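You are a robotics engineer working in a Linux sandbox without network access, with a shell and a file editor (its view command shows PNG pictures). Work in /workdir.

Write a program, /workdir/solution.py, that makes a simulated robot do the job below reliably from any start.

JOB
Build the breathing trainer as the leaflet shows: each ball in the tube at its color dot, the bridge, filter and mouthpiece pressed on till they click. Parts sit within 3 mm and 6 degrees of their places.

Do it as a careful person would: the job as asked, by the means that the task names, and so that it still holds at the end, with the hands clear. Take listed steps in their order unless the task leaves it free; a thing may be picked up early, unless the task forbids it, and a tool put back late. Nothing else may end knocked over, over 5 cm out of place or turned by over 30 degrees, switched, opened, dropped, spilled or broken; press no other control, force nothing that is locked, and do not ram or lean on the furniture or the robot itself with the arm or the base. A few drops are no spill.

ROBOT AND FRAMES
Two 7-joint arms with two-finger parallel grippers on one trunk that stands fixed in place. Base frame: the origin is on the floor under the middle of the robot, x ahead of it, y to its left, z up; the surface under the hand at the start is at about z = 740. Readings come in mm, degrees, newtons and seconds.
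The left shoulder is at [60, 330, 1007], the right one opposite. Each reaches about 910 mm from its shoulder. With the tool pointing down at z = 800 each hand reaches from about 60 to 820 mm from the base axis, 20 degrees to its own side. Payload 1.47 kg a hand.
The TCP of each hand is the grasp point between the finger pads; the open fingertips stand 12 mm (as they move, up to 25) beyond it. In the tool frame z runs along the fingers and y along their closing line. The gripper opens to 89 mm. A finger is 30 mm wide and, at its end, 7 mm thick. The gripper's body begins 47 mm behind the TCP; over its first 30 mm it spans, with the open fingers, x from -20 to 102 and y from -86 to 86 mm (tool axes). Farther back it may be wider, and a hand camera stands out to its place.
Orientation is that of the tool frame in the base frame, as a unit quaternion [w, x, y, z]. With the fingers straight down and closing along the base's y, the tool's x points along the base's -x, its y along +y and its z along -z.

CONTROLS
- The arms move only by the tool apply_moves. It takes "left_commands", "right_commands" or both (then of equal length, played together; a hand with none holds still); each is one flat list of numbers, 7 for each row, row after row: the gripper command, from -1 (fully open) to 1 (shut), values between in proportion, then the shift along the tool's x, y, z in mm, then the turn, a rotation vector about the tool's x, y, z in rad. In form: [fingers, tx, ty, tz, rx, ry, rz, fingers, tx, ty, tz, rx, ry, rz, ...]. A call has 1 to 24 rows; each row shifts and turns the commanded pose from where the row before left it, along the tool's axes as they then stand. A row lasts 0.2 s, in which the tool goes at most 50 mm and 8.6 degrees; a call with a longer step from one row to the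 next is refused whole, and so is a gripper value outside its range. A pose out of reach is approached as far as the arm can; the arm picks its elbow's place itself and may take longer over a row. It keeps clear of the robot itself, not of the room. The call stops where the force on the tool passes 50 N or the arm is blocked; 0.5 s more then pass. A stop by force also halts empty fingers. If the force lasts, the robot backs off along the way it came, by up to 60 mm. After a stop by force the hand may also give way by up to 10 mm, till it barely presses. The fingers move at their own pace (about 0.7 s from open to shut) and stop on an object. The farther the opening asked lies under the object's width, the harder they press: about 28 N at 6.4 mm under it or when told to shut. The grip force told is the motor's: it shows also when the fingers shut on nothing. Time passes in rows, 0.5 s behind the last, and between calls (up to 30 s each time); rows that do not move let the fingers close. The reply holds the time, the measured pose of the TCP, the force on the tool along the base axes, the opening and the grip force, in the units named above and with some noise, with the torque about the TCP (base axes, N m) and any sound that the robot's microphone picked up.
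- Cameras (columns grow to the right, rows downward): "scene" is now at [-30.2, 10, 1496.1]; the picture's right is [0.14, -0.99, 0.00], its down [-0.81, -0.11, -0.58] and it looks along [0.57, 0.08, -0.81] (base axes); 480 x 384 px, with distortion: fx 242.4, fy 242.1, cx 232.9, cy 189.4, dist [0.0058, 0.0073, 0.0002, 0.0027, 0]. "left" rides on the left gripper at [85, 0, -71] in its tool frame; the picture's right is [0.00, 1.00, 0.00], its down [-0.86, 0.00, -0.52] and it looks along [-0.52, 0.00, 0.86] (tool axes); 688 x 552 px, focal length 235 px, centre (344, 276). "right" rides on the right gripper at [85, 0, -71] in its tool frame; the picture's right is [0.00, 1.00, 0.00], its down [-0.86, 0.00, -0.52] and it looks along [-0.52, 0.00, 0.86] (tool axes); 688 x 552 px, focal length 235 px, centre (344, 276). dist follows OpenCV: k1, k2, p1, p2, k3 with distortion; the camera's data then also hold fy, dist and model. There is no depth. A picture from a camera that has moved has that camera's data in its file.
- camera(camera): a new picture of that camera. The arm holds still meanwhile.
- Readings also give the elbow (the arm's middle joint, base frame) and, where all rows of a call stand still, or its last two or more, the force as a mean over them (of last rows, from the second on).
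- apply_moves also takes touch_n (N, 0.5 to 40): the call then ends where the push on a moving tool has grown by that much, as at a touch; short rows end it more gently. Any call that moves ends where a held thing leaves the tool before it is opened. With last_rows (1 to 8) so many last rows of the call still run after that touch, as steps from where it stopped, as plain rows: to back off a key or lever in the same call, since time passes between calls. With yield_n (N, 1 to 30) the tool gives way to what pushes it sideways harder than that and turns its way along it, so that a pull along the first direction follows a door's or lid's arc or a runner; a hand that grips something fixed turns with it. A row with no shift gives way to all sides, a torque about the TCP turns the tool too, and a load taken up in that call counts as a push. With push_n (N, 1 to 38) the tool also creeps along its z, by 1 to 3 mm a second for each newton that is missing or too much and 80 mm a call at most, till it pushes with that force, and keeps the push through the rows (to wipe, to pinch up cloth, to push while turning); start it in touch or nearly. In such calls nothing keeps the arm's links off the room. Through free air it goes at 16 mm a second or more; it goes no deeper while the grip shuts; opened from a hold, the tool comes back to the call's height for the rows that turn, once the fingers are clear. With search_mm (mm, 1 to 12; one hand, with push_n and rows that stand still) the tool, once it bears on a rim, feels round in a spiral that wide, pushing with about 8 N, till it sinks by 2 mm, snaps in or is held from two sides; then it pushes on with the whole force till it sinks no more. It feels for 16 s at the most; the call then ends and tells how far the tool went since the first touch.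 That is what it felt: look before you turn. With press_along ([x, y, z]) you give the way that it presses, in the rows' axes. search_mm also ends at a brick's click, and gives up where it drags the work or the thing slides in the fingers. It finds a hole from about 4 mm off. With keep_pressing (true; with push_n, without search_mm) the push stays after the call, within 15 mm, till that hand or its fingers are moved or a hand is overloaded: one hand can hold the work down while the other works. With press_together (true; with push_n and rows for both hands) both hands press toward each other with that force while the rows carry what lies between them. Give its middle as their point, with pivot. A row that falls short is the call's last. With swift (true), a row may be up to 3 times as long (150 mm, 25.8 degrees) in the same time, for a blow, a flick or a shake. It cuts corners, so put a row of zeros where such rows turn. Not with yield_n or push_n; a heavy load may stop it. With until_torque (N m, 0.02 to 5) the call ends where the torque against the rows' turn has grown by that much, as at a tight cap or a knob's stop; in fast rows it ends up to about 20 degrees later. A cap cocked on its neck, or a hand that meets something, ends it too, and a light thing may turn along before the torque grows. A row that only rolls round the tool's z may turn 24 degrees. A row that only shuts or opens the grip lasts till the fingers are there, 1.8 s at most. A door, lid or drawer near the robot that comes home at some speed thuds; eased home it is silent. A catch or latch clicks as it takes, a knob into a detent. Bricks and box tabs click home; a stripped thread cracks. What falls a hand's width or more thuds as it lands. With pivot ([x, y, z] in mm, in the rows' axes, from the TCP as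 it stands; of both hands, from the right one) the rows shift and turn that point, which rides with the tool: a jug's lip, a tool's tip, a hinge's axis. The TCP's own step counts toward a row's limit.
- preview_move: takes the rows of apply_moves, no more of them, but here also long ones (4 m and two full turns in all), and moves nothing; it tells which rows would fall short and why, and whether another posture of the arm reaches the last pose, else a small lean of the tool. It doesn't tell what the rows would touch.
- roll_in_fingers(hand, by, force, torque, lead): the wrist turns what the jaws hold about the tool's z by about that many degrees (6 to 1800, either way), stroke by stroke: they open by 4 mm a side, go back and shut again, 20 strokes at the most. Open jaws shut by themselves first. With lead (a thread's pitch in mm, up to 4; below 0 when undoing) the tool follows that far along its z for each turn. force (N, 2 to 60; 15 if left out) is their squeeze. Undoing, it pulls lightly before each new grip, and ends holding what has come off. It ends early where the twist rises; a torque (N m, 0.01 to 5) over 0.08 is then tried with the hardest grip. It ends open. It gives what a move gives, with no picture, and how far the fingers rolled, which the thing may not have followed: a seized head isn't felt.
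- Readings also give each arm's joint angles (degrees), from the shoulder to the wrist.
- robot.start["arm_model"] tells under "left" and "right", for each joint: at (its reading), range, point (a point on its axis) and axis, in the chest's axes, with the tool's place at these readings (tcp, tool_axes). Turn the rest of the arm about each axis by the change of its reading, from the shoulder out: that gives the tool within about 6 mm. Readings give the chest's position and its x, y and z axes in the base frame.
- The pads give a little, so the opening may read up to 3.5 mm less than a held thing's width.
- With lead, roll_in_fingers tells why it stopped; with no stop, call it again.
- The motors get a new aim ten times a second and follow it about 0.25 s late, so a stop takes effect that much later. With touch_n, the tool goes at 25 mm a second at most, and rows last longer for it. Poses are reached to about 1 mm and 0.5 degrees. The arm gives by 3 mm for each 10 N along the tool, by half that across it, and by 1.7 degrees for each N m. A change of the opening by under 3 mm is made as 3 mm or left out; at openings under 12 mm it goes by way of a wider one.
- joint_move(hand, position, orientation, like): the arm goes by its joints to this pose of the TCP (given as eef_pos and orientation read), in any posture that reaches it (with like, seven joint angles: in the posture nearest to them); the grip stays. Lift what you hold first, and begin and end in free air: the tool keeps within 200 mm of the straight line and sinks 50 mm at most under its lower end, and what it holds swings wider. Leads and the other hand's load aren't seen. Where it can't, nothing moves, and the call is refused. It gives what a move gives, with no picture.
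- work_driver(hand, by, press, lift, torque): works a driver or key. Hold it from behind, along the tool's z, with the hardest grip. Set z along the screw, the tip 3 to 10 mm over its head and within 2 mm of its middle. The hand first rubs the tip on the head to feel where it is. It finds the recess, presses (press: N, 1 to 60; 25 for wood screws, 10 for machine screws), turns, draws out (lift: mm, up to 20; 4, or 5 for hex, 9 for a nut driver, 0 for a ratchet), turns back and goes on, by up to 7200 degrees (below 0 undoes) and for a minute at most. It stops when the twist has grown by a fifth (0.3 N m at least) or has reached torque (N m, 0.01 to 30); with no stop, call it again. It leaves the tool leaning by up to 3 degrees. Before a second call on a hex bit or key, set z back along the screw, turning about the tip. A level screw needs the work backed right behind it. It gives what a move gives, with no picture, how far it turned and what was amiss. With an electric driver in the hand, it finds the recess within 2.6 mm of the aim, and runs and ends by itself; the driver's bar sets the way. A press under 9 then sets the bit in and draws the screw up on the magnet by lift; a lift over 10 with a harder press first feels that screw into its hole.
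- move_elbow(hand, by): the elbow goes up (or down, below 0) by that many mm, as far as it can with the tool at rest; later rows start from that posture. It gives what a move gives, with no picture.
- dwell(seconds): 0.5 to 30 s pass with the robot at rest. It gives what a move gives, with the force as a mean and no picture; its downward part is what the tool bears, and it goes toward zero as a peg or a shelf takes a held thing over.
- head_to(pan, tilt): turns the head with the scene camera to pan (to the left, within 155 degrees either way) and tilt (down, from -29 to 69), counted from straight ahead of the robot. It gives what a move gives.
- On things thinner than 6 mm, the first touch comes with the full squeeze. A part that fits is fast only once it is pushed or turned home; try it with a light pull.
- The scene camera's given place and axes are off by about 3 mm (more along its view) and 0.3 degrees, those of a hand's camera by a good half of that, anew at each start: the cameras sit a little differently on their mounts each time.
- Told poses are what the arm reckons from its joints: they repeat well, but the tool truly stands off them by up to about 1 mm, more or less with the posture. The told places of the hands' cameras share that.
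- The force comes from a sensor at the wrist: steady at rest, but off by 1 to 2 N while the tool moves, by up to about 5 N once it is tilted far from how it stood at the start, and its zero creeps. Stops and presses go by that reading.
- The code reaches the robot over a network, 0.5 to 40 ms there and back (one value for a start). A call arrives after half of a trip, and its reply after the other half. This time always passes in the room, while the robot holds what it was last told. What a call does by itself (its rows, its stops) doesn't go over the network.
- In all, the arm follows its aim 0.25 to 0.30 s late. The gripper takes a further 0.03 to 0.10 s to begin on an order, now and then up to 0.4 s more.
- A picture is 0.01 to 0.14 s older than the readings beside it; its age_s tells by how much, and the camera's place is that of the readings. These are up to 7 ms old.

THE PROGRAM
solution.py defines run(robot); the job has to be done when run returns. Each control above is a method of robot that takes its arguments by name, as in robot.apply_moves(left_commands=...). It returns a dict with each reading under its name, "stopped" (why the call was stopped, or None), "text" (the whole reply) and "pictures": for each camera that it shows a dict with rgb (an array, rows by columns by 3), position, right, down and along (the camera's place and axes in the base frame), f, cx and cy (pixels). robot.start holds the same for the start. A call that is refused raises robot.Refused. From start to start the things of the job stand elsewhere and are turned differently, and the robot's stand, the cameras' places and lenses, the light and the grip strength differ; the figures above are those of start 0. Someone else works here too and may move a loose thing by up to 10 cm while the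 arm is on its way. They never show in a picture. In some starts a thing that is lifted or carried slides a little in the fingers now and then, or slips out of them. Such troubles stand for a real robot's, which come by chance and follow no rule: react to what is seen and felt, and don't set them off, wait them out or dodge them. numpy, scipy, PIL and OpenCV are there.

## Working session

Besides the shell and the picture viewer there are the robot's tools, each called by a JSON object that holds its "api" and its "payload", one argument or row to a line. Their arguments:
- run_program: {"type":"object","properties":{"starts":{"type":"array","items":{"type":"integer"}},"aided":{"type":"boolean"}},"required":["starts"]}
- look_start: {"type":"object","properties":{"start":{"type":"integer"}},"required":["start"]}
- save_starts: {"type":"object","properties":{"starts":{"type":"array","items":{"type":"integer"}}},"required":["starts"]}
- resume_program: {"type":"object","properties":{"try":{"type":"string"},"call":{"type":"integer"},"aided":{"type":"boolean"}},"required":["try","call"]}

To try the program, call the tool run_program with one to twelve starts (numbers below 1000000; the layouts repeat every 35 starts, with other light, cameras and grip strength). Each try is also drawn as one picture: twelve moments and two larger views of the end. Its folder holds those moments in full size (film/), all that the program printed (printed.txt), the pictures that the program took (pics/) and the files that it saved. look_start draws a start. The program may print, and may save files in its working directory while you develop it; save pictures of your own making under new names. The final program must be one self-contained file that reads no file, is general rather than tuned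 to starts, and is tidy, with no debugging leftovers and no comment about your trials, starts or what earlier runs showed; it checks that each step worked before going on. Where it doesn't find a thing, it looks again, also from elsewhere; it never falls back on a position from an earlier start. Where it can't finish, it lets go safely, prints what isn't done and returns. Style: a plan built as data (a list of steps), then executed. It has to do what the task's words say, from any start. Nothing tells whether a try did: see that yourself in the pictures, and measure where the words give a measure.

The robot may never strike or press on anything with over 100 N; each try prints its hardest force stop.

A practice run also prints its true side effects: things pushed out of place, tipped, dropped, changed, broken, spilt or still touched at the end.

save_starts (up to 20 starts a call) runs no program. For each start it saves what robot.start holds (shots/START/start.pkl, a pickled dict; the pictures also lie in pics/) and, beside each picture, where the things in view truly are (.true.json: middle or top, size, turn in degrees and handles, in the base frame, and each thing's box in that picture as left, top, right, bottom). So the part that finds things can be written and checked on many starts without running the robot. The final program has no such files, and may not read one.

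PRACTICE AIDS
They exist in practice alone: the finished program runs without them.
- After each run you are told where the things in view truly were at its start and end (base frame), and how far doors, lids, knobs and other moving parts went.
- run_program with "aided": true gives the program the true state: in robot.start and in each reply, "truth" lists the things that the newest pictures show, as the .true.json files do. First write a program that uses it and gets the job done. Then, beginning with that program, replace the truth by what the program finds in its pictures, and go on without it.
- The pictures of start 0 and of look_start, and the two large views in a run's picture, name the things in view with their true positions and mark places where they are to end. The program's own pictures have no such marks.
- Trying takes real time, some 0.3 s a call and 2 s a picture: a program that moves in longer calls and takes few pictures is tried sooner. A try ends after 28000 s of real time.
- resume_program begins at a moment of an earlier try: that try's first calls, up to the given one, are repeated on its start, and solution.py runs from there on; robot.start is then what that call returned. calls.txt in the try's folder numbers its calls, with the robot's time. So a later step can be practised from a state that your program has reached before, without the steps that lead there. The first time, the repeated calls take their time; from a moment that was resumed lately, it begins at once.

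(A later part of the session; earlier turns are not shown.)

View /tmp/a.png

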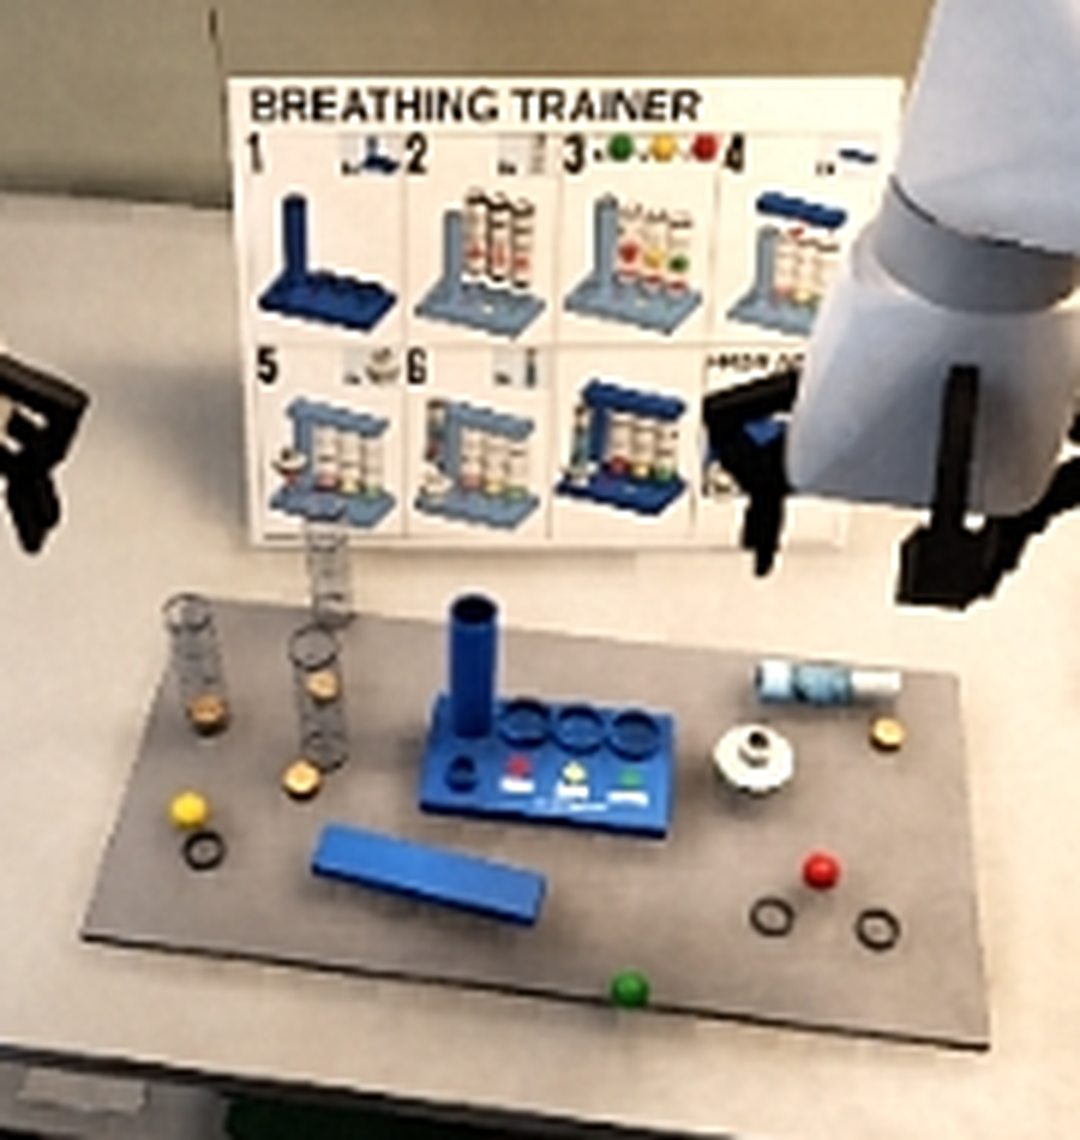

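View /tmp/b.png

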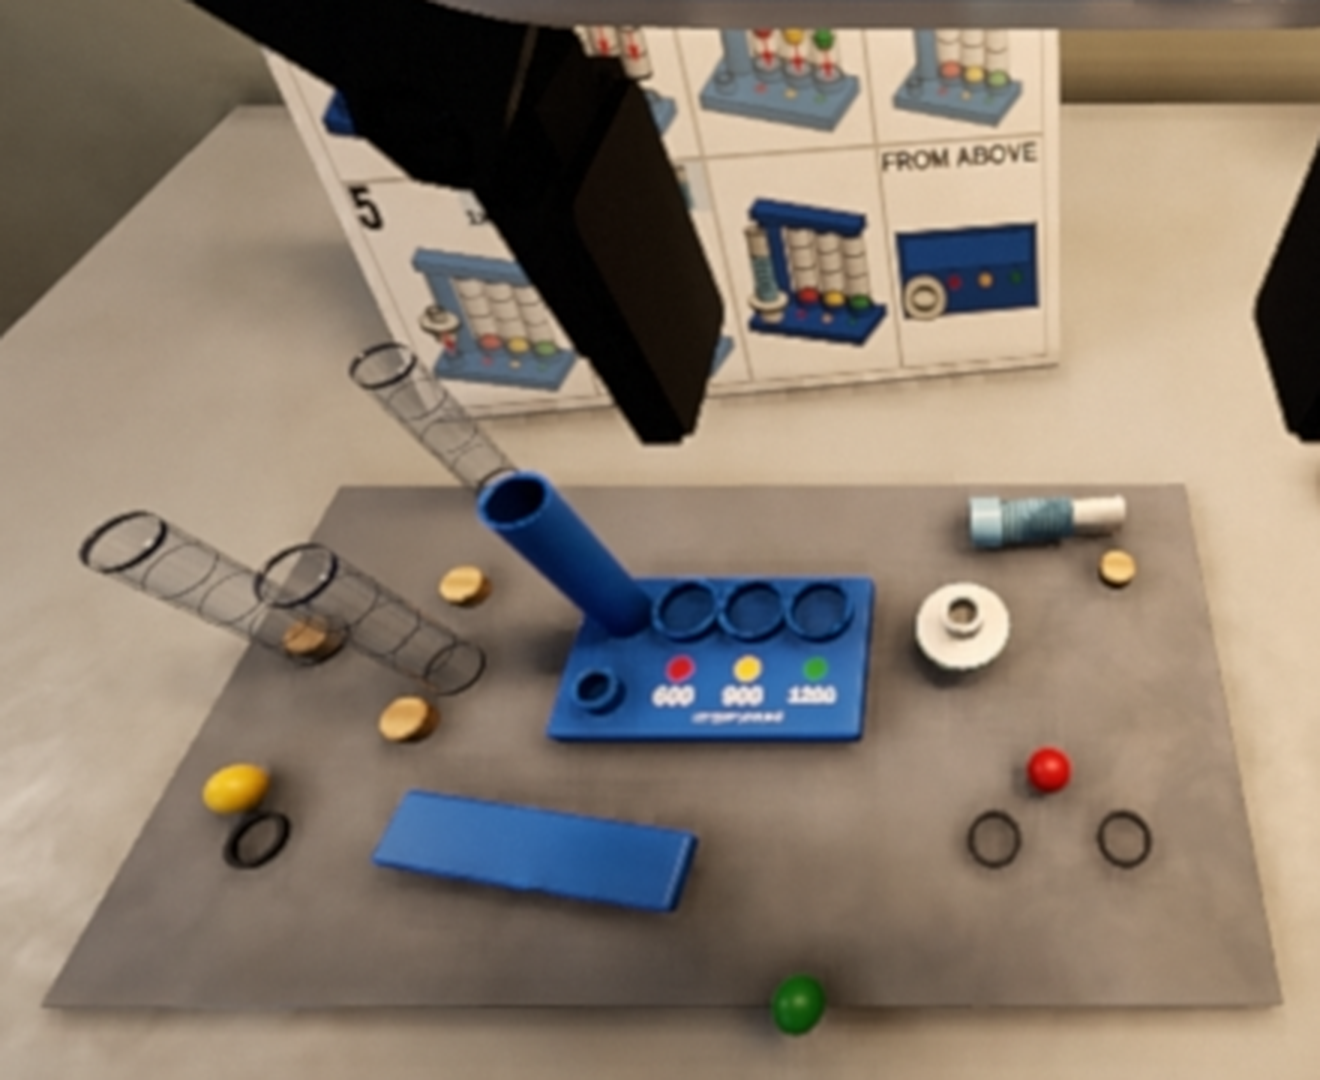

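```bash
cd /workdir; cat > /tmp/t.py <<'E'
import json,pickle,numpy as np
for s in range(35):
    d=pickle.load(open(f'shots/{s}/start.pkl','rb'))
    th={}
    for c in ['scene','left','right']:
        for t in json.load(open(f'shots/{s}/pics/000_{c}.true.json'))['things']:
            th[(t['name'],tuple(t['centre']))]=t
    print('==',s,d['left_eef_pos'],d['right_eef_pos'],d['chest position'],d['head pan, tilt'])
    out=[]
    for k,t in sorted(th.items()):
        if t['name'] in('air tube','float ball','top bridge','air filter','hose mouthpiece','trainer base','trainer kit board','breathing trainer leaflet'):
            out.append(f"{t['name'].split()[-1]}{[int(x) for x in t['centre']]}y{int(t['yaw'])}"+(f"t{t['tilt']}" if t['tilt'] else ''))
    print('  ',' '.join(out).replace(', ',','))
    if s<6: print('   ',{t['name']:t['size'] for t in th.values()})
E
python3 /tmp/t.py
```

```text
== 0 [431.2, 315.1, 1014.6] [448.4, -115.0, 1027.4] [-0.0, 0.1, 1007.1] [8.0, 54.6]
   filter[519,-105,768]y35 tube[504,161,801]y31 tube[520,240,801]y-90 tube[621,177,801]y4 leaflet[801,51,873]y-83 ball[356,-40,760]y-176 ball[441,233,760]y74 ball[449,-146,760]y-169 mouthpiece[590,-151,762]y-86t91 bridge[414,82,759]y82 base[508,20,809]y-90 board[490,20,750]y-90
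    {'air tube': [28.0, 28.0, 105.0], 'float ball': [22.0, 22.0, 22.0], 'top bridge': [136.0, 32.0, 21.0], 'air filter': [46.0, 46.0, 39.0], 'hose mouthpiece': [27.0, 27.0, 85.0], 'trainer base': [152.0, 88.0, 121.0], 'trainer kit board': [520.0, 270.0, 21.0], 'day cup': [38.0, 38.0, 30.0], 'breathing trainer leaflet': [420.0, 193.0, 265.0], 'timer battery': [14.0, 14.0, 50.0]}
== 1 [416.8, 486.9, 1021.5] [390.7, 31.7, 1055.9] [-0.2, -0.0, 1007.0] [4.2, 61.5]
   filter[405,-20,768]y-90 tube[379,244,801]y-8 tube[402,323,801]y-161 tube[454,241,801]y-141 leaflet[706,42,873]y-105 ball[215,-108,751]y139t157 ball[240,-6,751]y-37 ball[340,332,760]y158 mouthpiece[500,-52,762]y55t91 bridge[310,120,759]y81 base[408,120,809]y-90 board[390,120,750]y-90
    {'air tube': [28.0, 28.0, 105.0], 'float ball': [22.0, 22.0, 22.0], 'top bridge': [136.0, 32.0, 21.0], 'air filter': [46.0, 46.0, 39.0], 'hose mouthpiece': [27.0, 27.0, 85.0], 'trainer base': [152.0, 88.0, 121.0], 'trainer kit board': [520.0, 270.0, 21.0], 'breathing trainer leaflet': [420.0, 193.0, 265.0], 'day cup': [38.0, 38.0, 30.0]}
== 2 [423.4, 186.3, 1057.7] [376.4, -107.7, 1069.0] [0.1, 0.0, 1006.8] [-3.4, 57.8]
   filter[410,-160,768]y-166 tube[430,83,801]y88 tube[470,190,801]y-90 tube[534,66,801]y-135 leaflet[778,75,873]y-97 ball[291,-112,751]y63 ball[326,166,760]y-104 ball[337,-203,760]y123 mouthpiece[533,-205,762]y110t91 bridge[351,36,759]y-100 base[458,-30,809]y-90 board[440,-30,750]y-90
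    {'air tube': [28.0, 28.0, 105.0], 'float ball': [22.0, 22.0, 22.0], 'top bridge': [136.0, 32.0, 21.0], 'air filter': [46.0, 46.0, 39.0], 'hose mouthpiece': [27.0, 27.0, 85.0], 'trainer base': [152.0, 88.0, 121.0], 'trainer kit board': [520.0, 270.0, 21.0], 'breathing trainer leaflet': [420.0, 193.0, 265.0]}
== 3 [448.7, 267.9, 1073.0] [374.6, -114.7, 1088.5] [-0.1, -0.2, 1007.1] [1.3, 57.4]
   filter[455,-120,768]y-90 tube[425,170,801]y-90 tube[470,240,801]y-90 tube[529,156,801]y-138 ball[310,-16,760]y-87 ball[336,-169,760]y-144 ball[365,255,760]y-81 mouthpiece[510,-190,791]y-90 bridge[355,40,759]y-90 base[458,20,809]y-90 board[440,20,750]y-90
    {'air tube': [28.0, 28.0, 105.0], 'float ball': [22.0, 22.0, 22.0], 'top bridge': [136.0, 32.0, 21.0], 'air filter': [46.0, 46.0, 39.0], 'hose mouthpiece': [27.0, 27.0, 85.0], 'trainer base': [152.0, 88.0, 121.0], 'trainer kit board': [520.0, 270.0, 21.0], 'day cup': [38.0, 38.0, 30.0]}
== 4 [443.6, 434.6, 1015.6] [461.9, 29.5, 1052.0] [0.0, -0.0, 1007.0] [9.2, 59.5]
   filter[374,0,768]y-90 tube[375,270,801]y-90 tube[420,340,801]y-90 tube[490,251,801]y17 leaflet[725,75,873]y-77 ball[241,-45,751]y1 ball[241,289,751]y-154 ball[285,-132,760]y-137 mouthpiece[427,-96,762]y-58t91 bridge[300,172,759]y71 base[408,120,809]y-90 board[390,120,750]y-90
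    {'air tube': [28.0, 28.0, 105.0], 'float ball': [22.0, 22.0, 22.0], 'top bridge': [136.0, 32.0, 21.0], 'air filter': [46.0, 46.0, 39.0], 'hose mouthpiece': [27.0, 27.0, 85.0], 'trainer base': [152.0, 88.0, 121.0], 'trainer kit board': [520.0, 270.0, 21.0], 'breathing trainer leaflet': [420.0, 193.0, 265.0], 'day cup': [38.0, 38.0, 30.0], 'timer battery': [14.0, 14.0, 50.0]}
== 5 [520.9, 334.8, 1038.1] [461.4, -37.1, 998.6] [0.0, 0.1, 1007.0] [1.7, 60.4]
   filter[401,-61,768]y-100 tube[375,220,801]y-90 tube[420,290,801]y-90 tube[480,218,801]y146 leaflet[769,67,873]y-82 ball[328,241,760]y21 ball[335,-53,760]y-99 ball[342,-111,760]y162 mouthpiece[533,-193,759]y-106t82 bridge[275,64,759]y123 base[408,70,809]y-90 board[390,70,750]y-90
    {'air tube': [28.0, 28.0, 105.0], 'float ball': [22.0, 22.0, 22.0], 'top bridge': [136.0, 32.0, 21.0], 'air filter': [46.0, 46.0, 39.0], 'hose mouthpiece': [27.0, 27.0, 85.0], 'trainer base': [152.0, 88.0, 121.0], 'trainer kit board': [520.0, 270.0, 21.0], 'breathing trainer leaflet': [420.0, 193.0, 265.0], 'day cup': [38.0, 38.0, 30.0], 'timer battery': [14.0, 14.0, 50.0], 'battery block': [90.0, 44.0, 18.0]}
== 6 [386.4, 255.3, 1054.5] [484.3, -83.7, 1019.8] [0.2, 0.1, 1007.0] [-1.7, 60.1]
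   filter[405,-120,768]y-90 tube[375,170,801]y-90 tube[420,240,801]y-90 tube[518,192,801]y93 leaflet[734,149,873]y-75 ball[241,-141,751]y-9 ball[348,223,760]y-176 ball[350,-120,760]y-94 mouthpiece[466,-234,761]y164t90 bridge[283,103,759]y52 base[408,20,809]y-90 board[390,20,750]y-90
== 7 [383.7, 258.5, 1074.9] [508.2, -99.4, 1001.9] [-0.2, 0.0, 1007.0] [8.5, 60.1]
   filter[405,-70,768]y-90 tube[348,223,801]y-171 tube[389,282,801]y-94 tube[485,222,801]y-7 leaflet[753,35,873]y-81 ball[242,-61,751]y-175 ball[261,-113,760]y110 ball[314,303,760]y-113 mouthpiece[509,-147,762]y114t91 bridge[281,38,759]y38 base[408,70,809]y-90 board[390,70,750]y-90
== 8 [365.8, 140.8, 1083.0] [410.8, -212.6, 1053.2] [0.0, 0.0, 1007.1] [-5.2, 55.9]
   filter[466,-196,768]y-3 tube[415,47,801]y78 tube[442,127,801]y102 tube[490,47,801]y27 ball[368,143,760]y-27 ball[391,-323,760]y51 ball[399,-187,760]y180 mouthpiece[583,-234,760]y61t82 bridge[355,-60,759]y-90 base[458,-80,809]y-90 board[440,-80,750]y-90
== 9 [388.4, 250.5, 1054.0] [383.8, -79.4, 1078.8] [-0.1, -0.1, 1007.0] [6.6, 57.1]
   filter[440,-61,768]y93 tube[407,226,801]y-180 tube[441,329,801]y154 tube[543,196,801]y63 ball[314,-117,760]y20 ball[331,-37,760]y17 ball[374,295,760]y-102 mouthpiece[522,-186,753]y-173t91 bridge[329,61,759]y141 base[458,120,809]y-90 board[440,120,750]y-90
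== 10 [361.4, 149.3, 1084.5] [372.3, -121.4, 1101.9] [0.0, -0.1, 1007.0] [-3.2, 56.6]
   filter[455,-170,768]y-90 tube[430,80,801]y-134 tube[470,190,801]y-90 tube[513,98,801]y77 ball[322,-128,760]y116 ball[335,201,760]y-176 ball[407,-191,760]y-179 mouthpiece[572,-167,761]y90t90 bridge[346,63,759]y91 base[458,-30,809]y-90 board[440,-30,750]y-90
== 11 [414.9, 206.6, 1046.8] [380.1, -94.2, 1073.7] [0.0, 0.0, 1007.0] [-2.1, 55.5]
   filter[491,-158,768]y151 tube[459,151,801]y-12 tube[507,219,801]y163 tube[550,170,801]y-90 ball[341,214,751]y140 ball[443,-98,760]y-41 ball[497,-254,751]y-107 mouthpiece[671,-193,753]y-14t91 bridge[405,40,759]y-90 base[508,20,809]y-90 board[490,20,750]y-90
== 12 [393.7, 244.1, 1072.4] [447.6, -116.8, 1050.9] [-0.0, -0.2, 1007.0] [1.5, 59.9]
   filter[403,-162,768]y170 tube[400,168,801]y78 tube[420,240,801]y-90 tube[454,136,801]y56 leaflet[766,72,873]y-83 ball[275,-101,760]y6 ball[320,220,760]y-90 ball[402,-227,760]y98t34 mouthpiece[488,-197,762]y124t92 bridge[297,79,759]y119 base[408,20,809]y-90 board[390,20,750]y-90
== 13 [468.4, 437.2, 994.5] [462.2, -24.6, 1039.7] [0.1, 0.0, 1006.9] [8.0, 55.3]
   filter[505,-70,768]y-90 tube[500,244,801]y16 tube[520,290,801]y-90 tube[587,203,801]y141 ball[341,-86,751]y29 ball[357,30,760]y-35 ball[473,299,760]y14 mouthpiece[561,-92,762]y-166t91 bridge[414,157,759]y-73 base[508,70,809]y-90 board[490,70,750]y-90
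== 14 [406.4, 221.5, 1095.7] [433.8, -161.5, 1052.7] [-0.1, -0.1, 1007.0] [-6.8, 60.6]
   filter[385,-132,768]y140 tube[350,155,801]y-162 tube[419,206,801]y-179 tube[483,134,801]y149 ball[261,-111,760]y-45 ball[281,242,760]y36 ball[326,-218,760]y127 mouthpiece[475,-219,761]y153t90 bridge[315,12,759]y-72 base[408,20,809]y-90 board[390,20,750]y-90
== 15 [435.4, 308.7, 1015.2] [461.7, -38.2, 1004.1] [-0.3, -0.1, 1006.9] [6.8, 57.5]
   filter[443,-103,768]y6 tube[387,204,801]y117 tube[451,307,801]y-51 tube[510,183,801]y-104 leaflet[767,192,873]y-105 ball[308,-147,760]y-129 ball[327,255,760]y31 ball[349,-111,760]y-2 mouthpiece[515,-231,753]y-58t92 bridge[355,90,759]y-90 base[458,70,809]y-90 board[440,70,750]y-90
== 16 [466.1, 185.1, 1052.6] [392.9, -243.7, 1101.8] [-0.1, 0.0, 1007.2] [-7.9, 61.2]
   filter[419,-202,768]y83 tube[375,70,801]y-90 tube[420,140,801]y-90 tube[470,48,801]y26 leaflet[729,34,873]y-71 ball[240,145,751]y-168 ball[242,-198,751]y45 ball[356,-208,760]y-98 mouthpiece[491,-260,762]y-46t91 bridge[292,-88,759]y87 base[408,-80,809]y-90 board[390,-80,750]y-90
== 17 [427.1, 177.8, 1032.9] [431.7, -165.3, 1026.9] [0.1, -0.2, 1007.1] [-7.3, 57.3]
   filter[455,-220,768]y-90 tube[425,70,801]y-90 tube[470,140,801]y-90 tube[543,70,801]y-179 leaflet[748,-5,873]y-76 ball[292,-182,751]y-139 ball[322,129,760]y180 ball[341,-298,760]y126 mouthpiece[485,-347,760]y174t82 bridge[349,-5,759]y108 base[458,-80,809]y-90 board[440,-80,750]y-90
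== 18 [399.7, 233.1, 1040.3] [464.0, -157.7, 1007.4] [-0.0, 0.1, 1007.2] [-3.2, 58.8]
   filter[432,-147,768]y-167 tube[442,101,801]y-88 tube[470,190,801]y-90 tube[536,89,801]y142 leaflet[745,-154,873]y-87 ball[256,-114,751]y-173t155 ball[337,160,760]y58 ball[410,-253,760]y-40 mouthpiece[528,-196,761]y-174t93 bridge[355,-10,759]y-90 base[458,-30,809]y-90 board[440,-30,750]y-90
== 19 [426.8, 321.1, 1041.2] [461.5, -32.1, 1045.1] [-0.1, -0.1, 1007.1] [12.2, 58.7]
   filter[389,-104,768]y19 tube[384,186,801]y73 tube[420,290,801]y-90 tube[489,211,801]y-72 leaflet[706,5,873]y-106 ball[259,37,760]y141 ball[262,277,760]y-42 ball[320,-130,760]y-90 mouthpiece[460,-140,791]y-90 bridge[305,90,759]y-90 base[408,70,809]y-90 board[390,70,750]y-90
== 20 [375.3, 111.8, 1081.1] [440.9, -245.5, 1069.2] [0.1, -0.1, 1007.2] [-11.4, 57.9]
   filter[398,-282,768]y-78 tube[358,45,801]y-143 tube[384,115,801]y-117 tube[484,-30,801]y-146 ball[271,90,760]y35 ball[285,-253,760]y-133 ball[325,-310,760]y60 mouthpiece[548,-352,753]y-66t92 bridge[305,-60,759]y-90 base[408,-80,809]y-90 board[390,-80,750]y-90
== 21 [387.4, 252.7, 1087.3] [451.4, -104.8, 1034.7] [-0.1, -0.0, 1007.0] [0.7, 59.4]
   filter[417,-155,768]y-141 tube[375,145,801]y-22 tube[420,240,801]y-90 tube[501,160,801]y62 leaflet[745,-37,873]y-102 ball[265,-155,760]y-150 ball[351,206,760]y-110 ball[359,-201,760]y105 mouthpiece[481,-256,757]y40t85 bridge[308,-34,759]y89 base[408,20,809]y-90 board[390,20,750]y-90
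== 22 [418.1, 332.4, 1023.5] [459.2, -56.0, 1001.9] [-0.1, 0.1, 1007.0] [2.2, 60.3]
   filter[401,-95,768]y-134 tube[399,180,801]y35 tube[420,290,801]y-90 tube[507,249,801]y-115 leaflet[736,74,873]y-107 ball[240,-111,751]y-179 ball[260,301,760]y164 ball[287,-56,760]y56 mouthpiece[433,-176,762]y-175t91 bridge[277,149,759]y72 base[408,70,809]y-90 board[390,70,750]y-90
== 23 [485.1, 354.8, 1050.7] [377.0, -108.3, 1067.9] [0.1, 0.1, 1007.1] [9.3, 52.6]
   filter[405,-120,768]y-90 tube[375,170,801]y-90 tube[420,240,801]y-90 tube[486,136,801]y106 leaflet[733,-63,873]y-105 ball[262,-253,751]y163 ball[291,202,760]y-47 ball[314,-89,760]y72 mouthpiece[521,-167,761]y-85t93 bridge[303,66,759]y72 base[408,20,809]y-90 board[390,20,750]y-90
== 24 [357.6, 159.7, 1092.8] [359.0, -156.4, 1091.4] [-0.1, 0.1, 1007.1] [-9.6, 56.8]
   filter[455,-170,768]y-90 tube[394,137,801]y114 tube[470,190,801]y-90 tube[634,59,754]y-92t90 ball[322,169,760]y-148 ball[368,-145,760]y32 ball[377,-289,760]y-123 mouthpiece[608,-197,758]y37t97 bridge[355,-10,759]y-90 base[458,-30,809]y-90 board[440,-30,750]y-90
== 25 [449.9, 108.2, 1004.9] [390.0, -249.3, 1062.6] [-0.1, 0.0, 1007.1] [-14.6, 59.6]
   filter[405,-220,768]y-90 tube[385,41,801]y-59 tube[420,140,801]y-90 tube[502,9,801]y-142 leaflet[722,-117,873]y-75 ball[243,-257,751]y-93 ball[290,151,760]y73 ball[347,-289,760]y97t73 mouthpiece[479,-385,753]y-57t92 bridge[276,-99,759]y132 base[408,-80,809]y-90 board[390,-80,750]y-90
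== 26 [415.3, 203.9, 1028.6] [441.8, -137.0, 1055.9] [0.0, 0.1, 1007.1] [-2.4, 58.0]
   filter[391,-158,768]y138 tube[375,120,801]y-90 tube[420,190,801]y-90 tube[523,133,801]y80 leaflet[707,54,873]y-93 ball[287,-139,760]y-8 ball[327,-303,751]y167 ball[336,187,760]y131 mouthpiece[466,-339,753]y-170t91 bridge[305,-10,759]y-90 base[408,-30,809]y-90 board[390,-30,750]y-90
== 27 [363.4, 145.5, 1081.1] [475.8, -129.7, 1000.5] [-0.1, -0.1, 1007.0] [-1.3, 56.6]
   filter[455,-170,768]y-90 tube[425,120,801]y-90 tube[449,176,801]y-30 tube[629,69,754]y90t90 leaflet[788,-123,873]y-110 ball[292,-70,751]y-165 ball[329,-203,760]y145 ball[406,189,760]y98 mouthpiece[505,-196,762]y115t92 bridge[355,-10,759]y-90 base[458,-30,809]y-90 board[440,-30,750]y-90
== 28 [445.5, 124.9, 1061.3] [395.2, -240.3, 1048.2] [-0.2, -0.1, 1006.9] [-9.0, 59.5]
   filter[406,-251,768]y15 tube[369,46,801]y-173 tube[420,140,801]y-90 tube[510,26,801]y-2 leaflet[735,-81,873]y-98 ball[265,-233,760]y14 ball[294,114,760]y-1 ball[343,-304,760]y88 mouthpiece[452,-323,762]y-44t91 bridge[287,-60,759]y-61 base[408,-80,809]y-90 board[390,-80,750]y-90
== 29 [489.9, 211.8, 1001.9] [369.3, -130.2, 1092.3] [0.1, 0.0, 1006.9] [2.3, 49.2]
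   filter[605,-120,768]y-90 tube[575,170,801]y-90 tube[620,240,801]y-90 tube[670,129,801]y104 ball[490,-148,760]y56 ball[513,-221,760]y82 ball[528,258,760]y143 mouthpiece[689,-265,753]y-83t92 bridge[505,40,759]y-90 base[608,20,809]y-90 board[590,20,750]y-90
== 30 [405.9, 222.0, 1102.7] [374.8, -114.1, 1069.8] [-0.1, -0.0, 1007.0] [-4.3, 56.8]
   filter[471,-154,768]y16 tube[425,120,801]y-90 tube[470,190,801]y-90 tube[534,43,801]y-65 ball[324,-182,760]y41 ball[342,155,760]y-132 ball[344,-288,760]y161 mouthpiece[537,-231,762]y90t91 bridge[350,17,759]y-124 base[458,-30,809]y-90 board[440,-30,750]y-90
== 31 [396.7, 238.3, 1099.0] [452.1, -95.7, 1021.6] [0.1, 0.2, 1006.9] [2.5, 57.9]
   filter[402,-164,768]y-177 tube[375,170,801]y-90 tube[420,240,801]y-90 tube[593,168,754]y-90t90 leaflet[733,-80,873]y-101 ball[266,-85,760]y-148 ball[286,-223,760]y2 ball[293,206,760]y32 mouthpiece[497,-233,762]y15t91 bridge[310,16,759]y-87 base[408,20,809]y-90 board[390,20,750]y-90
== 32 [494.3, 313.8, 1044.8] [376.8, -106.8, 1076.7] [0.2, -0.1, 1007.2] [5.2, 59.1]
   filter[406,-147,768]y-88 tube[392,151,801]y-1 tube[420,240,801]y-90 tube[505,85,801]y152 leaflet[743,143,873]y-84 ball[264,-127,760]y-75 ball[296,-205,760]y-151 ball[298,240,760]y-167 mouthpiece[429,-213,762]y-70t91 bridge[276,13,759]y-111 base[408,20,809]y-90 board[390,20,750]y-90
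== 33 [489.5, 116.7, 1035.1] [508.9, -355.4, 1012.3] [0.0, 0.1, 1006.9] [-9.7, 59.0]
   filter[377,-205,768]y71 tube[352,32,801]y-158 tube[377,113,801]y58 tube[504,10,801]y-102 ball[271,-221,760]y-160 ball[281,94,760]y-61 ball[307,-308,760]y96 mouthpiece[437,-360,757]y-152t102 bridge[305,-60,759]y-90
== 34 [378.8, 265.5, 1074.6] [433.7, -161.8, 1002.4] [0.0, 0.1, 1007.0] [-1.0, 59.4]
   filter[413,-139,768]y-92 tube[337,162,801]y164 tube[404,222,801]y93 tube[470,155,801]y118 ball[268,203,760]y170 ball[320,-180,760]y-90 ball[320,-120,760]y-90 mouthpiece[516,-265,753]y20t91 bridge[293,-19,759]y62 base[408,20,809]y-90 board[390,20,750]y-90
```

```bash
cd /workdir; python3 -c "
from PIL import Image
for k in range(3):
    W=Image.new('RGB',(4*480,3*384))
    for i in range(12):
        s=k*12+i
        if s<35: W.paste(Image.open(f'shots/{s}/pics/000_scene.png').resize((480,384)),((i%4)*480,(i//4)*384))
    W.save(f'/tmp/sc{k}.png')
"
```

```text
(no output)
```

View /tmp/sc0.png

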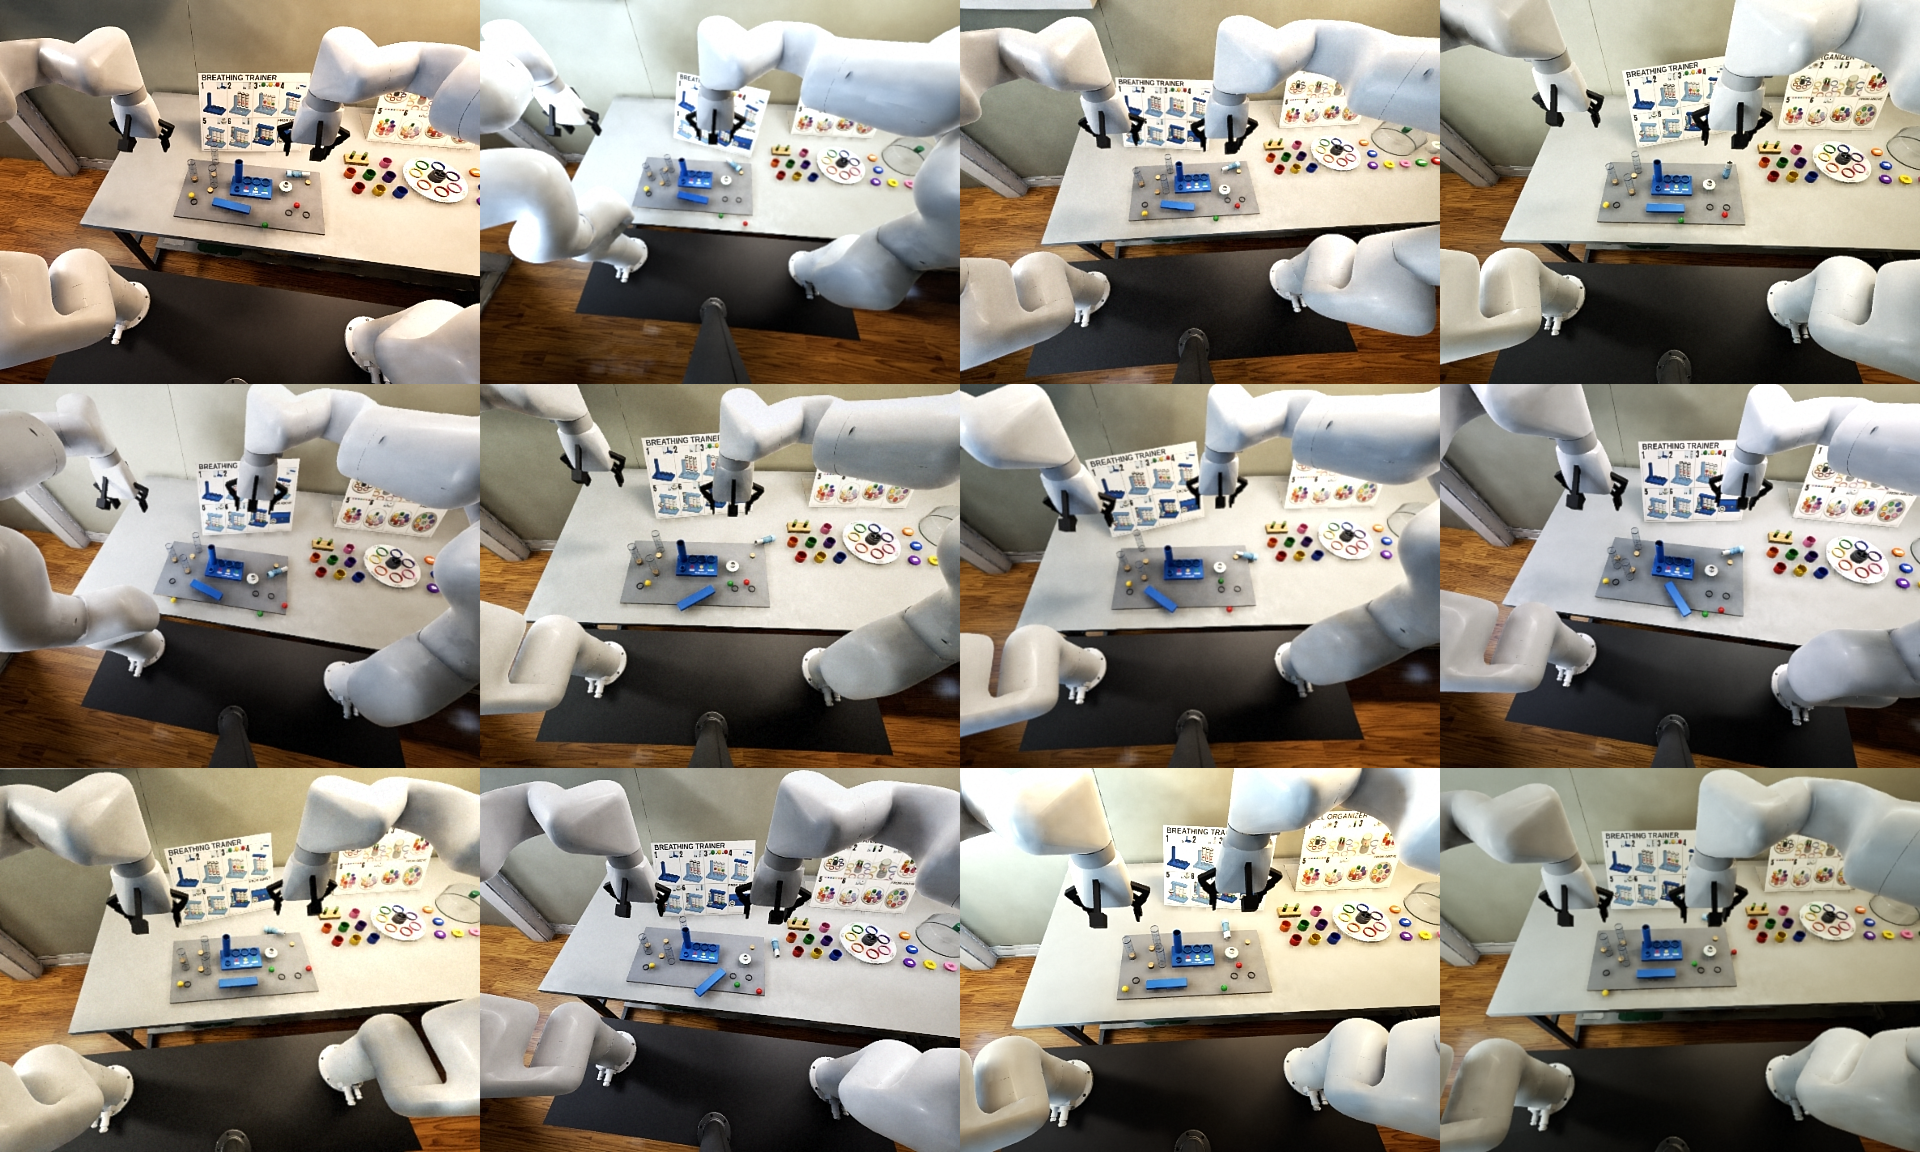

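```bash
mkdir -p /workdir/dev; cd /workdir; cat > dev/mini.py <<'E'
import numpy as np, math, time
from scipy.spatial.transform import Rotation as Rot
def qR(q): return Rot.from_quat([q[1],q[2],q[3],q[0]]).as_matrix()
def Rq(R):
    q=Rot.from_matrix(R).as_quat(); return [float(q[3]),float(q[0]),float(q[1]),float(q[2])]
def Rz(d): return Rot.from_euler('z',d,degrees=True).as_matrix()
def Ry(d): return Rot.from_euler('y',d,degrees=True).as_matrix()
DOWN=np.diag([-1.,1,-1])
def ori(yaw,tilt=0): return Rz(yaw)@Ry(-tilt)@DOWN   # tilt>0: fingers point forward, camera low
class M:
    def __init__(s,robot):
        s.r=robot; s.last=robot.start; s.g={'left':-1,'right':-1}
    def pose(s,h): return np.array(s.last[h+'_eef_pos'],float),qR(s.last[h+'_orientation'])
    def rows(s,h,p,R,step=45,ang=8):
        p0,R0=s.pose(h); rv=Rot.from_matrix(R0.T@R).as_rotvec()
        n=max(1,math.ceil(np.linalg.norm(p-p0)/step),math.ceil(np.degrees(np.linalg.norm(rv))/ang))
        out=[];Rc=R0
        for i in range(n):
            out.append([s.g[h],*(Rc.T@(p-p0)/n),*(rv/n)]); Rc=Rc@Rot.from_rotvec(rv/n).as_matrix()
        return out
    def send(s,h,rows,**k):
        for i in range(0,len(rows),24):
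            s.last=s.r.apply_moves(**{h+'_commands':[float(x) for r in rows[i:i+24] for x in r]},**k)
            if s.last['stopped']: print('STOP',s.last['stopped']); break
        return s.last
    def go(s,h,p,R=None,step=45,**k):
        p=np.array(p,float)
        if R is None: R=s.pose(h)[1]
        s.send(h,s.rows(h,p,R,step),**k)
        p1,R1=s.pose(h)
        print('go',h,p.round(1),'err',(p1-p).round(1),round(np.degrees(Rot.from_matrix(R1.T@R).magnitude()),2),'q',s.last[h+'_joint angles'],'F',s.last[h+'_force'],'t',s.last['time'])
        return s.last
    def grip(s,h,g):
        s.g[h]=g; s.send(h,[[g,0,0,0,0,0,0]]); print('grip',g,s.last[h+'_width'],s.last[h+'_gripper_force']); return s.last
    def cam(s,c):
        r=s.r.camera(camera=c); return r['pictures'][c]
E
cat dev/mini.py > solution.py; cat >> solution.py <<'E'
def run(robot):
    m=M(robot)
    print(robot.start.get('truth'))
    r=m.go('left',[400,450,1050],ori(0))
    print(r['text'], r.keys(), r['pictures'].keys())
    m.go('right',[560,20,1040],ori(0,35)); m.cam('right')
    m.go('right',[640,-20,1000],ori(0,35)); m.cam('right')
    m.go('right',[640,110,1000],ori(0,35)); m.cam('right')
    m.go('right',[490,20,1000],ori(0,0))
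    m.go('right',[500,20,900],ori(0,0)); m.cam('right')
    m.go('right',[480,10,830],ori(0,0)); m.cam('right')
    m.go('right',[480,10,900],ori(0,0))
    m.go('right',[520,-105,900],ori(0,0))
    m.go('right',[520,-105,810],ori(0,0)); m.cam('right')
    m.go('right',[590,-150,810],ori(0,0)); m.cam('right')
    m.go('right',[590,-150,900],ori(0,0))
    m.go('right',[400,60,900],ori(0,0))
    m.go('right',[400,60,800],ori(0,0)); r=robot.camera(camera='right'); print(r['text'],r.keys())
    m.go('right',[380,60,830],ori(0,30)); m.cam('right')
    m.go('right',[400,-150,1000],ori(0,0))
    m.go('left',[505,200,900],ori(0,0)); m.cam('left')
    m.go('left',[400,400,1000],ori(0,0))
E
```

```text
(no output)
```

{"api": "run_program", "payload": {
  "starts": [0],
  "aided": true
}}

```text
start 0: the program ran to its end; ended at 30 s after 28 calls; force stops 0; side effects: none; picture: runs/003_start0/film.png
truly, at the start (base frame, mm): air tube middle [621.0, 177.0, 801.0], turned 4.0 degrees; float ball middle [449.0, -146.0, 760.0], turned -169.0 degrees; air tube middle [520.0, 240.0, 801.0], turned -90.0 degrees; float ball middle [441.0, 233.0, 760.0], turned 74.0 degrees; air tube middle [504.0, 161.0, 801.0], turned 31.0 degrees; float ball middle [356.0, -40.0, 760.0], turned -176.0 degrees; top bridge middle [414.0, 82.0, 759.0], turned 82.0 degrees; air filter middle [519.0, -105.0, 768.0], turned 35.0 degrees; hose mouthpiece middle [590.0, -151.0, 762.0], turned -86.0 degrees; trainer base middle [508.0, 20.0, 809.0], turned -90.0 degrees; trainer kit board middle [490.0, 20.0, 750.0], turned -90.0 degrees; day cup middle [560.0, -374.0, 755.0], turned -90.0 degrees; day cup middle [630.0, -353.0, 755.0], turned -90.0 degrees; breathing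 trainer leaflet middle [801.0, 51.0, 873.0], turned -83.0 degrees; timer battery middle [710.0, -367.0, 769.0], turned -90.0 degrees; day cup middle [560.0, -447.0, 755.0], turned -90.0 degrees
truly, at the end (base frame, mm): air tube middle [621.0, 177.0, 801.0], turned 4.0 degrees; float ball middle [449.0, -146.0, 760.0], turned -169.0 degrees; air tube middle [520.0, 240.0, 801.0], turned -90.0 degrees; float ball middle [441.0, 233.0, 760.0], turned 74.0 degrees; air tube middle [504.0, 161.0, 801.0], turned 31.0 degrees; float ball middle [356.0, -40.0, 760.0], turned -176.0 degrees; top bridge middle [414.0, 82.0, 759.0], turned 82.0 degrees; air filter middle [519.0, -105.0, 768.0], turned 35.0 degrees; hose mouthpiece middle [590.0, -151.0, 762.0], turned -86.0 degrees; trainer base middle [508.0, 20.0, 809.0], turned -90.0 degrees; trainer kit board middle [490.0, 20.0, 750.0], turned -90.0 degrees; day cup middle [560.0, -374.0, 755.0], turned -90.0 degrees; day cup middle [630.0, -353.0, 755.0], turned -90.0 degrees; day cup middle [560.0, -447.0, 755.0], turned -90.0 degrees; day cup middle [630.0, -425.0, 755.0], turned -90.0 degrees
, 'left_elbow', 'right_eef_pos', 'right_orientation', 'right_force', 'right_moment', 'right_width', 'right_gripper_force', 'right_joint angles', 'right_elbow', "left joints allow a turn about the tool's z of", 'chest position', 'chest axes', 'head pan, tilt', 'truth', 'pictures']) dict_keys([])
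go right [ 560.   20. 1040.] err [0.2 0.1 0.5] 0.3 q [40.4, 7.5, 0.5, 106.6, -33.2, 43.2, -118.9] F [-0.1, 0.0, 0.0] t 3.8
go right [ 640.  -20. 1000.] err [0.6 0.4 0.7] 0.38 q [33.5, 16.7, -1.9, 101.9, -31.2, 34.4, -126.8] F [0.0, 0.1, 0.1] t 5.0
go right [ 640.  110. 1000.] err [-0.7 -0.2 -1.7] 0.12 q [42.0, 33.2, 0.9, 76.8, -32.6, 47.7, -119.8] F [0.1, 0.2, -0.4] t 6.4
go right [ 490.   20. 1000.] err [0.4 0.6 1.2] 0.34 q [31.8, 15.4, 8.6, 92.1, -2.3, 72.4, -139.2] F [0.0, -0.1, 0.3] t 8.0
go right [500.  20. 900.] err [-0.3 -0.8 -1. ] 0.26 q [30.8, 21.3, 8.7, 100.9, -3.6, 58.3, -139.1] F [0.3, 0.1, 0.1] t 9.2
go right [480.  10. 830.] err [ 0.3 -0.1  1.3] 0.2 q [30.6, 23.1, 9.0, 110.4, -4.7, 46.8, -137.7] F [0.0, 0.2, 0.1] t 10.2
go right [480.  10. 900.] err [0.1 0.8 0. ] 0.51 q [29.8, 17.3, 10.3, 106.5, -3.8, 56.4, -138.7] F [0.1, 0.1, -0.3] t 11.4
go right [ 520. -105.  900.] err [-1.3 -0.6 -0.5] 0.23 q [19.8, 12.0, 6.6, 113.6, -1.6, 54.7, -152.8] F [-0.2, 0.4, 0.2] t 12.6
go right [ 520. -105.  810.] err [ 0.3 -0.3 -0.1] 0.28 q [23.5, 20.7, 2.7, 117.9, -1.6, 41.6, -152.7] F [0.2, 0.0, 0.0] t 13.6
go right [ 590. -150.  810.] err [ 0.6 -0.1  0.7] 0.32 q [17.3, 28.1, 1.6, 106.2, -1.2, 45.6, -160.3] F [-0.1, -0.4, 0.5] t 14.7
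go right [ 590. -150.  900.] err [-0.5 -0.2 -0.4] 0.38 q [16.3, 20.6, 2.8, 101.4, -1.2, 58.1, -160.7] F [0.1, -0.2, 0.0] t 16.5
go right [400.  60. 900.] err [1.6 0.8 0.2] 0.11 q [34.9, 13.7, 14.9, 111.8, -4.2, 55.0, -128.1] F [0.0, 0.1, 0.1] t 19.3
go right [400.  60. 800.] err [ 0.2 -0.5  0.3] 0.11 q [38.6, 22.8, 10.6, 117.1, -6.3, 40.5, -126.6] F [0.0, 0.1, 0.0] t 21.3
taken dict_keys(['stopped', 'text', 'taken', 'truth', 'pictures'])
go right [380.  60. 830.] err [-0.1  0.3  0.3] 0.44 q [60.1, 12.4, -3.9, 131.3, -54.7, 29.9, -76.6] F [0.2, -0.1, -0.4] t 22.8
go right [ 400. -150. 1000.] err [-0.4  0.5 -0.2] 0.34 q [49.9, -18.6, -19.6, 129.2, -6.3, 68.6, -146.5] F [0.0, 0.0, 0.2] t 24.9
go left [505. 200. 900.] err [ 0.1  2.6 -0.8] 0.23 q [84.8, 9.9, -70.7, 124.5, 11.5, 52.8, -172.6] F [0.3, 0.0, 0.0] t 27.8
go left [ 400.  400. 1000.] err [ 0.7 -1.6  0. ] 0.16 q [53.6, -44.3, -50.1, 133.5, -32.8, 80.1, -160.7] F [0.2, 0.0, 0.0] t 30.4
```

```bash
cd /workdir; ls runs/003_start0 runs/003_start0/pics; head -c 9000 runs/003_start0/printed.txt | cut -c1-900 | head -30; head -5 runs/003_start0/calls.txt | cut -c1-300
```

```text
runs/003_start0:
calls.txt
film
film.png
pics
printed.txt
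solution.py

runs/003_start0/pics:
000_left.json
000_left.png
000_right.json
000_right.png
000_scene.json
000_scene.png
003_right.json
003_right.png
006_right.json
006_right.png
008_right.json
008_right.png
011_right.json
011_right.png
014_right.json
014_right.png
018_right.json
018_right.png
020_right.json
020_right.png
025_right.json
025_right.png
028_right.json
028_right.png
031_left.json
031_left.png
[{'name': 'air tube', 'centre': [621.0, 177.0, 801.0], 'size': [28.0, 28.0, 105.0], 'yaw': 4.0, 'tilt': 0, 'foot_top_z': [749.0, 854.0]}, {'name': 'float ball', 'centre': [449.0, -146.0, 760.0], 'size': [22.0, 22.0, 22.0], 'yaw': -169.0, 'tilt': 0, 'foot_top_z': [749.0, 771.0]}, {'name': 'air tube', 'centre': [520.0, 240.0, 801.0], 'size': [28.0, 28.0, 105.0], 'yaw': -90.0, 'tilt': 0, 'foot_top_z': [749.0, 854.0]}, {'name': 'float ball', 'centre': [441.0, 233.0, 760.0], 'size': [22.0, 22.0, 22.0], 'yaw': 74.0, 'tilt': 0, 'foot_top_z': [749.0, 771.0]}, {'name': 'air tube', 'centre': [504.0, 161.0, 801.0], 'size': [28.0, 28.0, 105.0], 'yaw': 31.0, 'tilt': 0, 'foot_top_z': [749.0, 854.0]}, {'name': 'float ball', 'centre': [356.0, -40.0, 760.0], 'size': [22.0, 22.0, 22.0], 'yaw': -176.0, 'tilt': 0, 'foot_top_z': [749.0, 771.0]}, {'name': 'top bridge', 'centre': [414.0, 82.0, 759.0], 'size': 
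go left [ 400.  450. 1050.] err [ 0.4 -0.7  0.5] 0.11 q [51.6, -43.8, -50.2, 123.6, -32.1, 88.3, -168.2] F [0.3, 0.0, 0.1] t 2.2
time: 2.2
left_eef_pos: [400.4, 449.3, 1050.5]
left_orientation: [0.0, 0.0, 1.0, -0.001]
left_force: [0.3, 0.0, 0.1]
left_moment: [0.0, 0.04, 0.0]
left_width: 88.7
left_gripper_force: 0.1
left_joint angles: [51.6, -43.8, -50.2, 123.6, -32.1, 88.3, -168.2]
left_elbow: [-19.0, 495.0, 1242.1]
right_eef_pos: [448.4, -115.0, 1027.4]
right_orientation: [0.0, 0.0, 1.0, 0.0]
right_force: [0.1, -0.1, -0.2]
right_moment: [0.01, 0.01, 0.0]
right_width: 88.7
right_gripper_force: 0.0
right_joint angles: [35.5, -6.7, -6.1, 114.3, -0.8, 72.4, -150.3]
right_elbow: [78.1, -324.1, 1303.9]
left joints allow a turn about the tool's z of: [50.0, -360.0]
chest position: [-0.0, 0.1, 1007.1]
chest axes: [[1.0, 0.0, 0.0], [0.0, 1.0, 0.0], [0.0, 0.0, 1.0]]
head pan, tilt: [8.0, 54.6] dict_keys(['stopped', 'text', 'time', 'left_eef_pos', 'left_orientation', 'left_force', 'left_moment', 'left_width', 'left_gripper_force', 'left_joint angles', 'left_elbow', 'right_eef_pos', 'right_orientation', 'right_force', 'right_moment', 'right_width', 'right_gripper_force', 'right_joint angles', 'right_elbow', "left joints allow a turn about the tool's z of", 'chest position', 'chest axes', 'head pan, tilt', 'truth', 'pictures']) dict_keys([])
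go right [ 560.   20. 1040.] err [0.2 0.1 0.5] 0.3 q [40.4, 7.5, 0.5, 106.6, -33.2, 43.2, -118.9] F [-0.1, 0.0, 0.0] t 3.8
go right [ 640.  -20. 1000.] err [0.6 0.4 0.7] 0.38 q [33.5, 16.7, -1.9, 101.9, -31.2, 34.4, -126.8] F [0.0, 0.1, 0.1] t 5.0
go right [ 640.  110. 1000.] err [-0.7 -0.2 -1.7] 0.12 q [42.0, 33.2, 0.9, 76.8, -32.6, 47.7, -119.8] F [0.1, 0.2, -0.4] t 6.4
go right [ 490.   20. 1000.] err [0.4 0.6 1.2] 0.34 q [31.8, 15.4, 8.6, 92.1, -2.3, 72.4, -139.2] F [0.0, -0.1, 0.3] t 8.0
go right [500.  20. 900.] err [-0.3 -0.8 -1. ] 0.26 q [30.8, 21.3, 8.7, 100.9, -3.6, 58.3, -139.1] F [0.3, 0.1, 0.1] t 9.2
go right [480.  10. 830.] err [ 0.3 -0.1  1.3] 0.2 q [30.6, 23.1, 9.0, 110.4, -4.7, 46.8, -137.7] F [0.0, 0.2, 0.1] t 10.2
go right [480.  10. 900.] err [0.1 0.8 0. ] 0.51 q [29.8, 17.3, 10.3, 106.5, -3.8, 56.4, -138.7] F [0.1, 0.1, -0.3] t 11.4
1 2.2 s apply_moves
2 3.8 s apply_moves
3 3.8 s camera
4 5.0 s apply_moves
5 5.1 s camera
```

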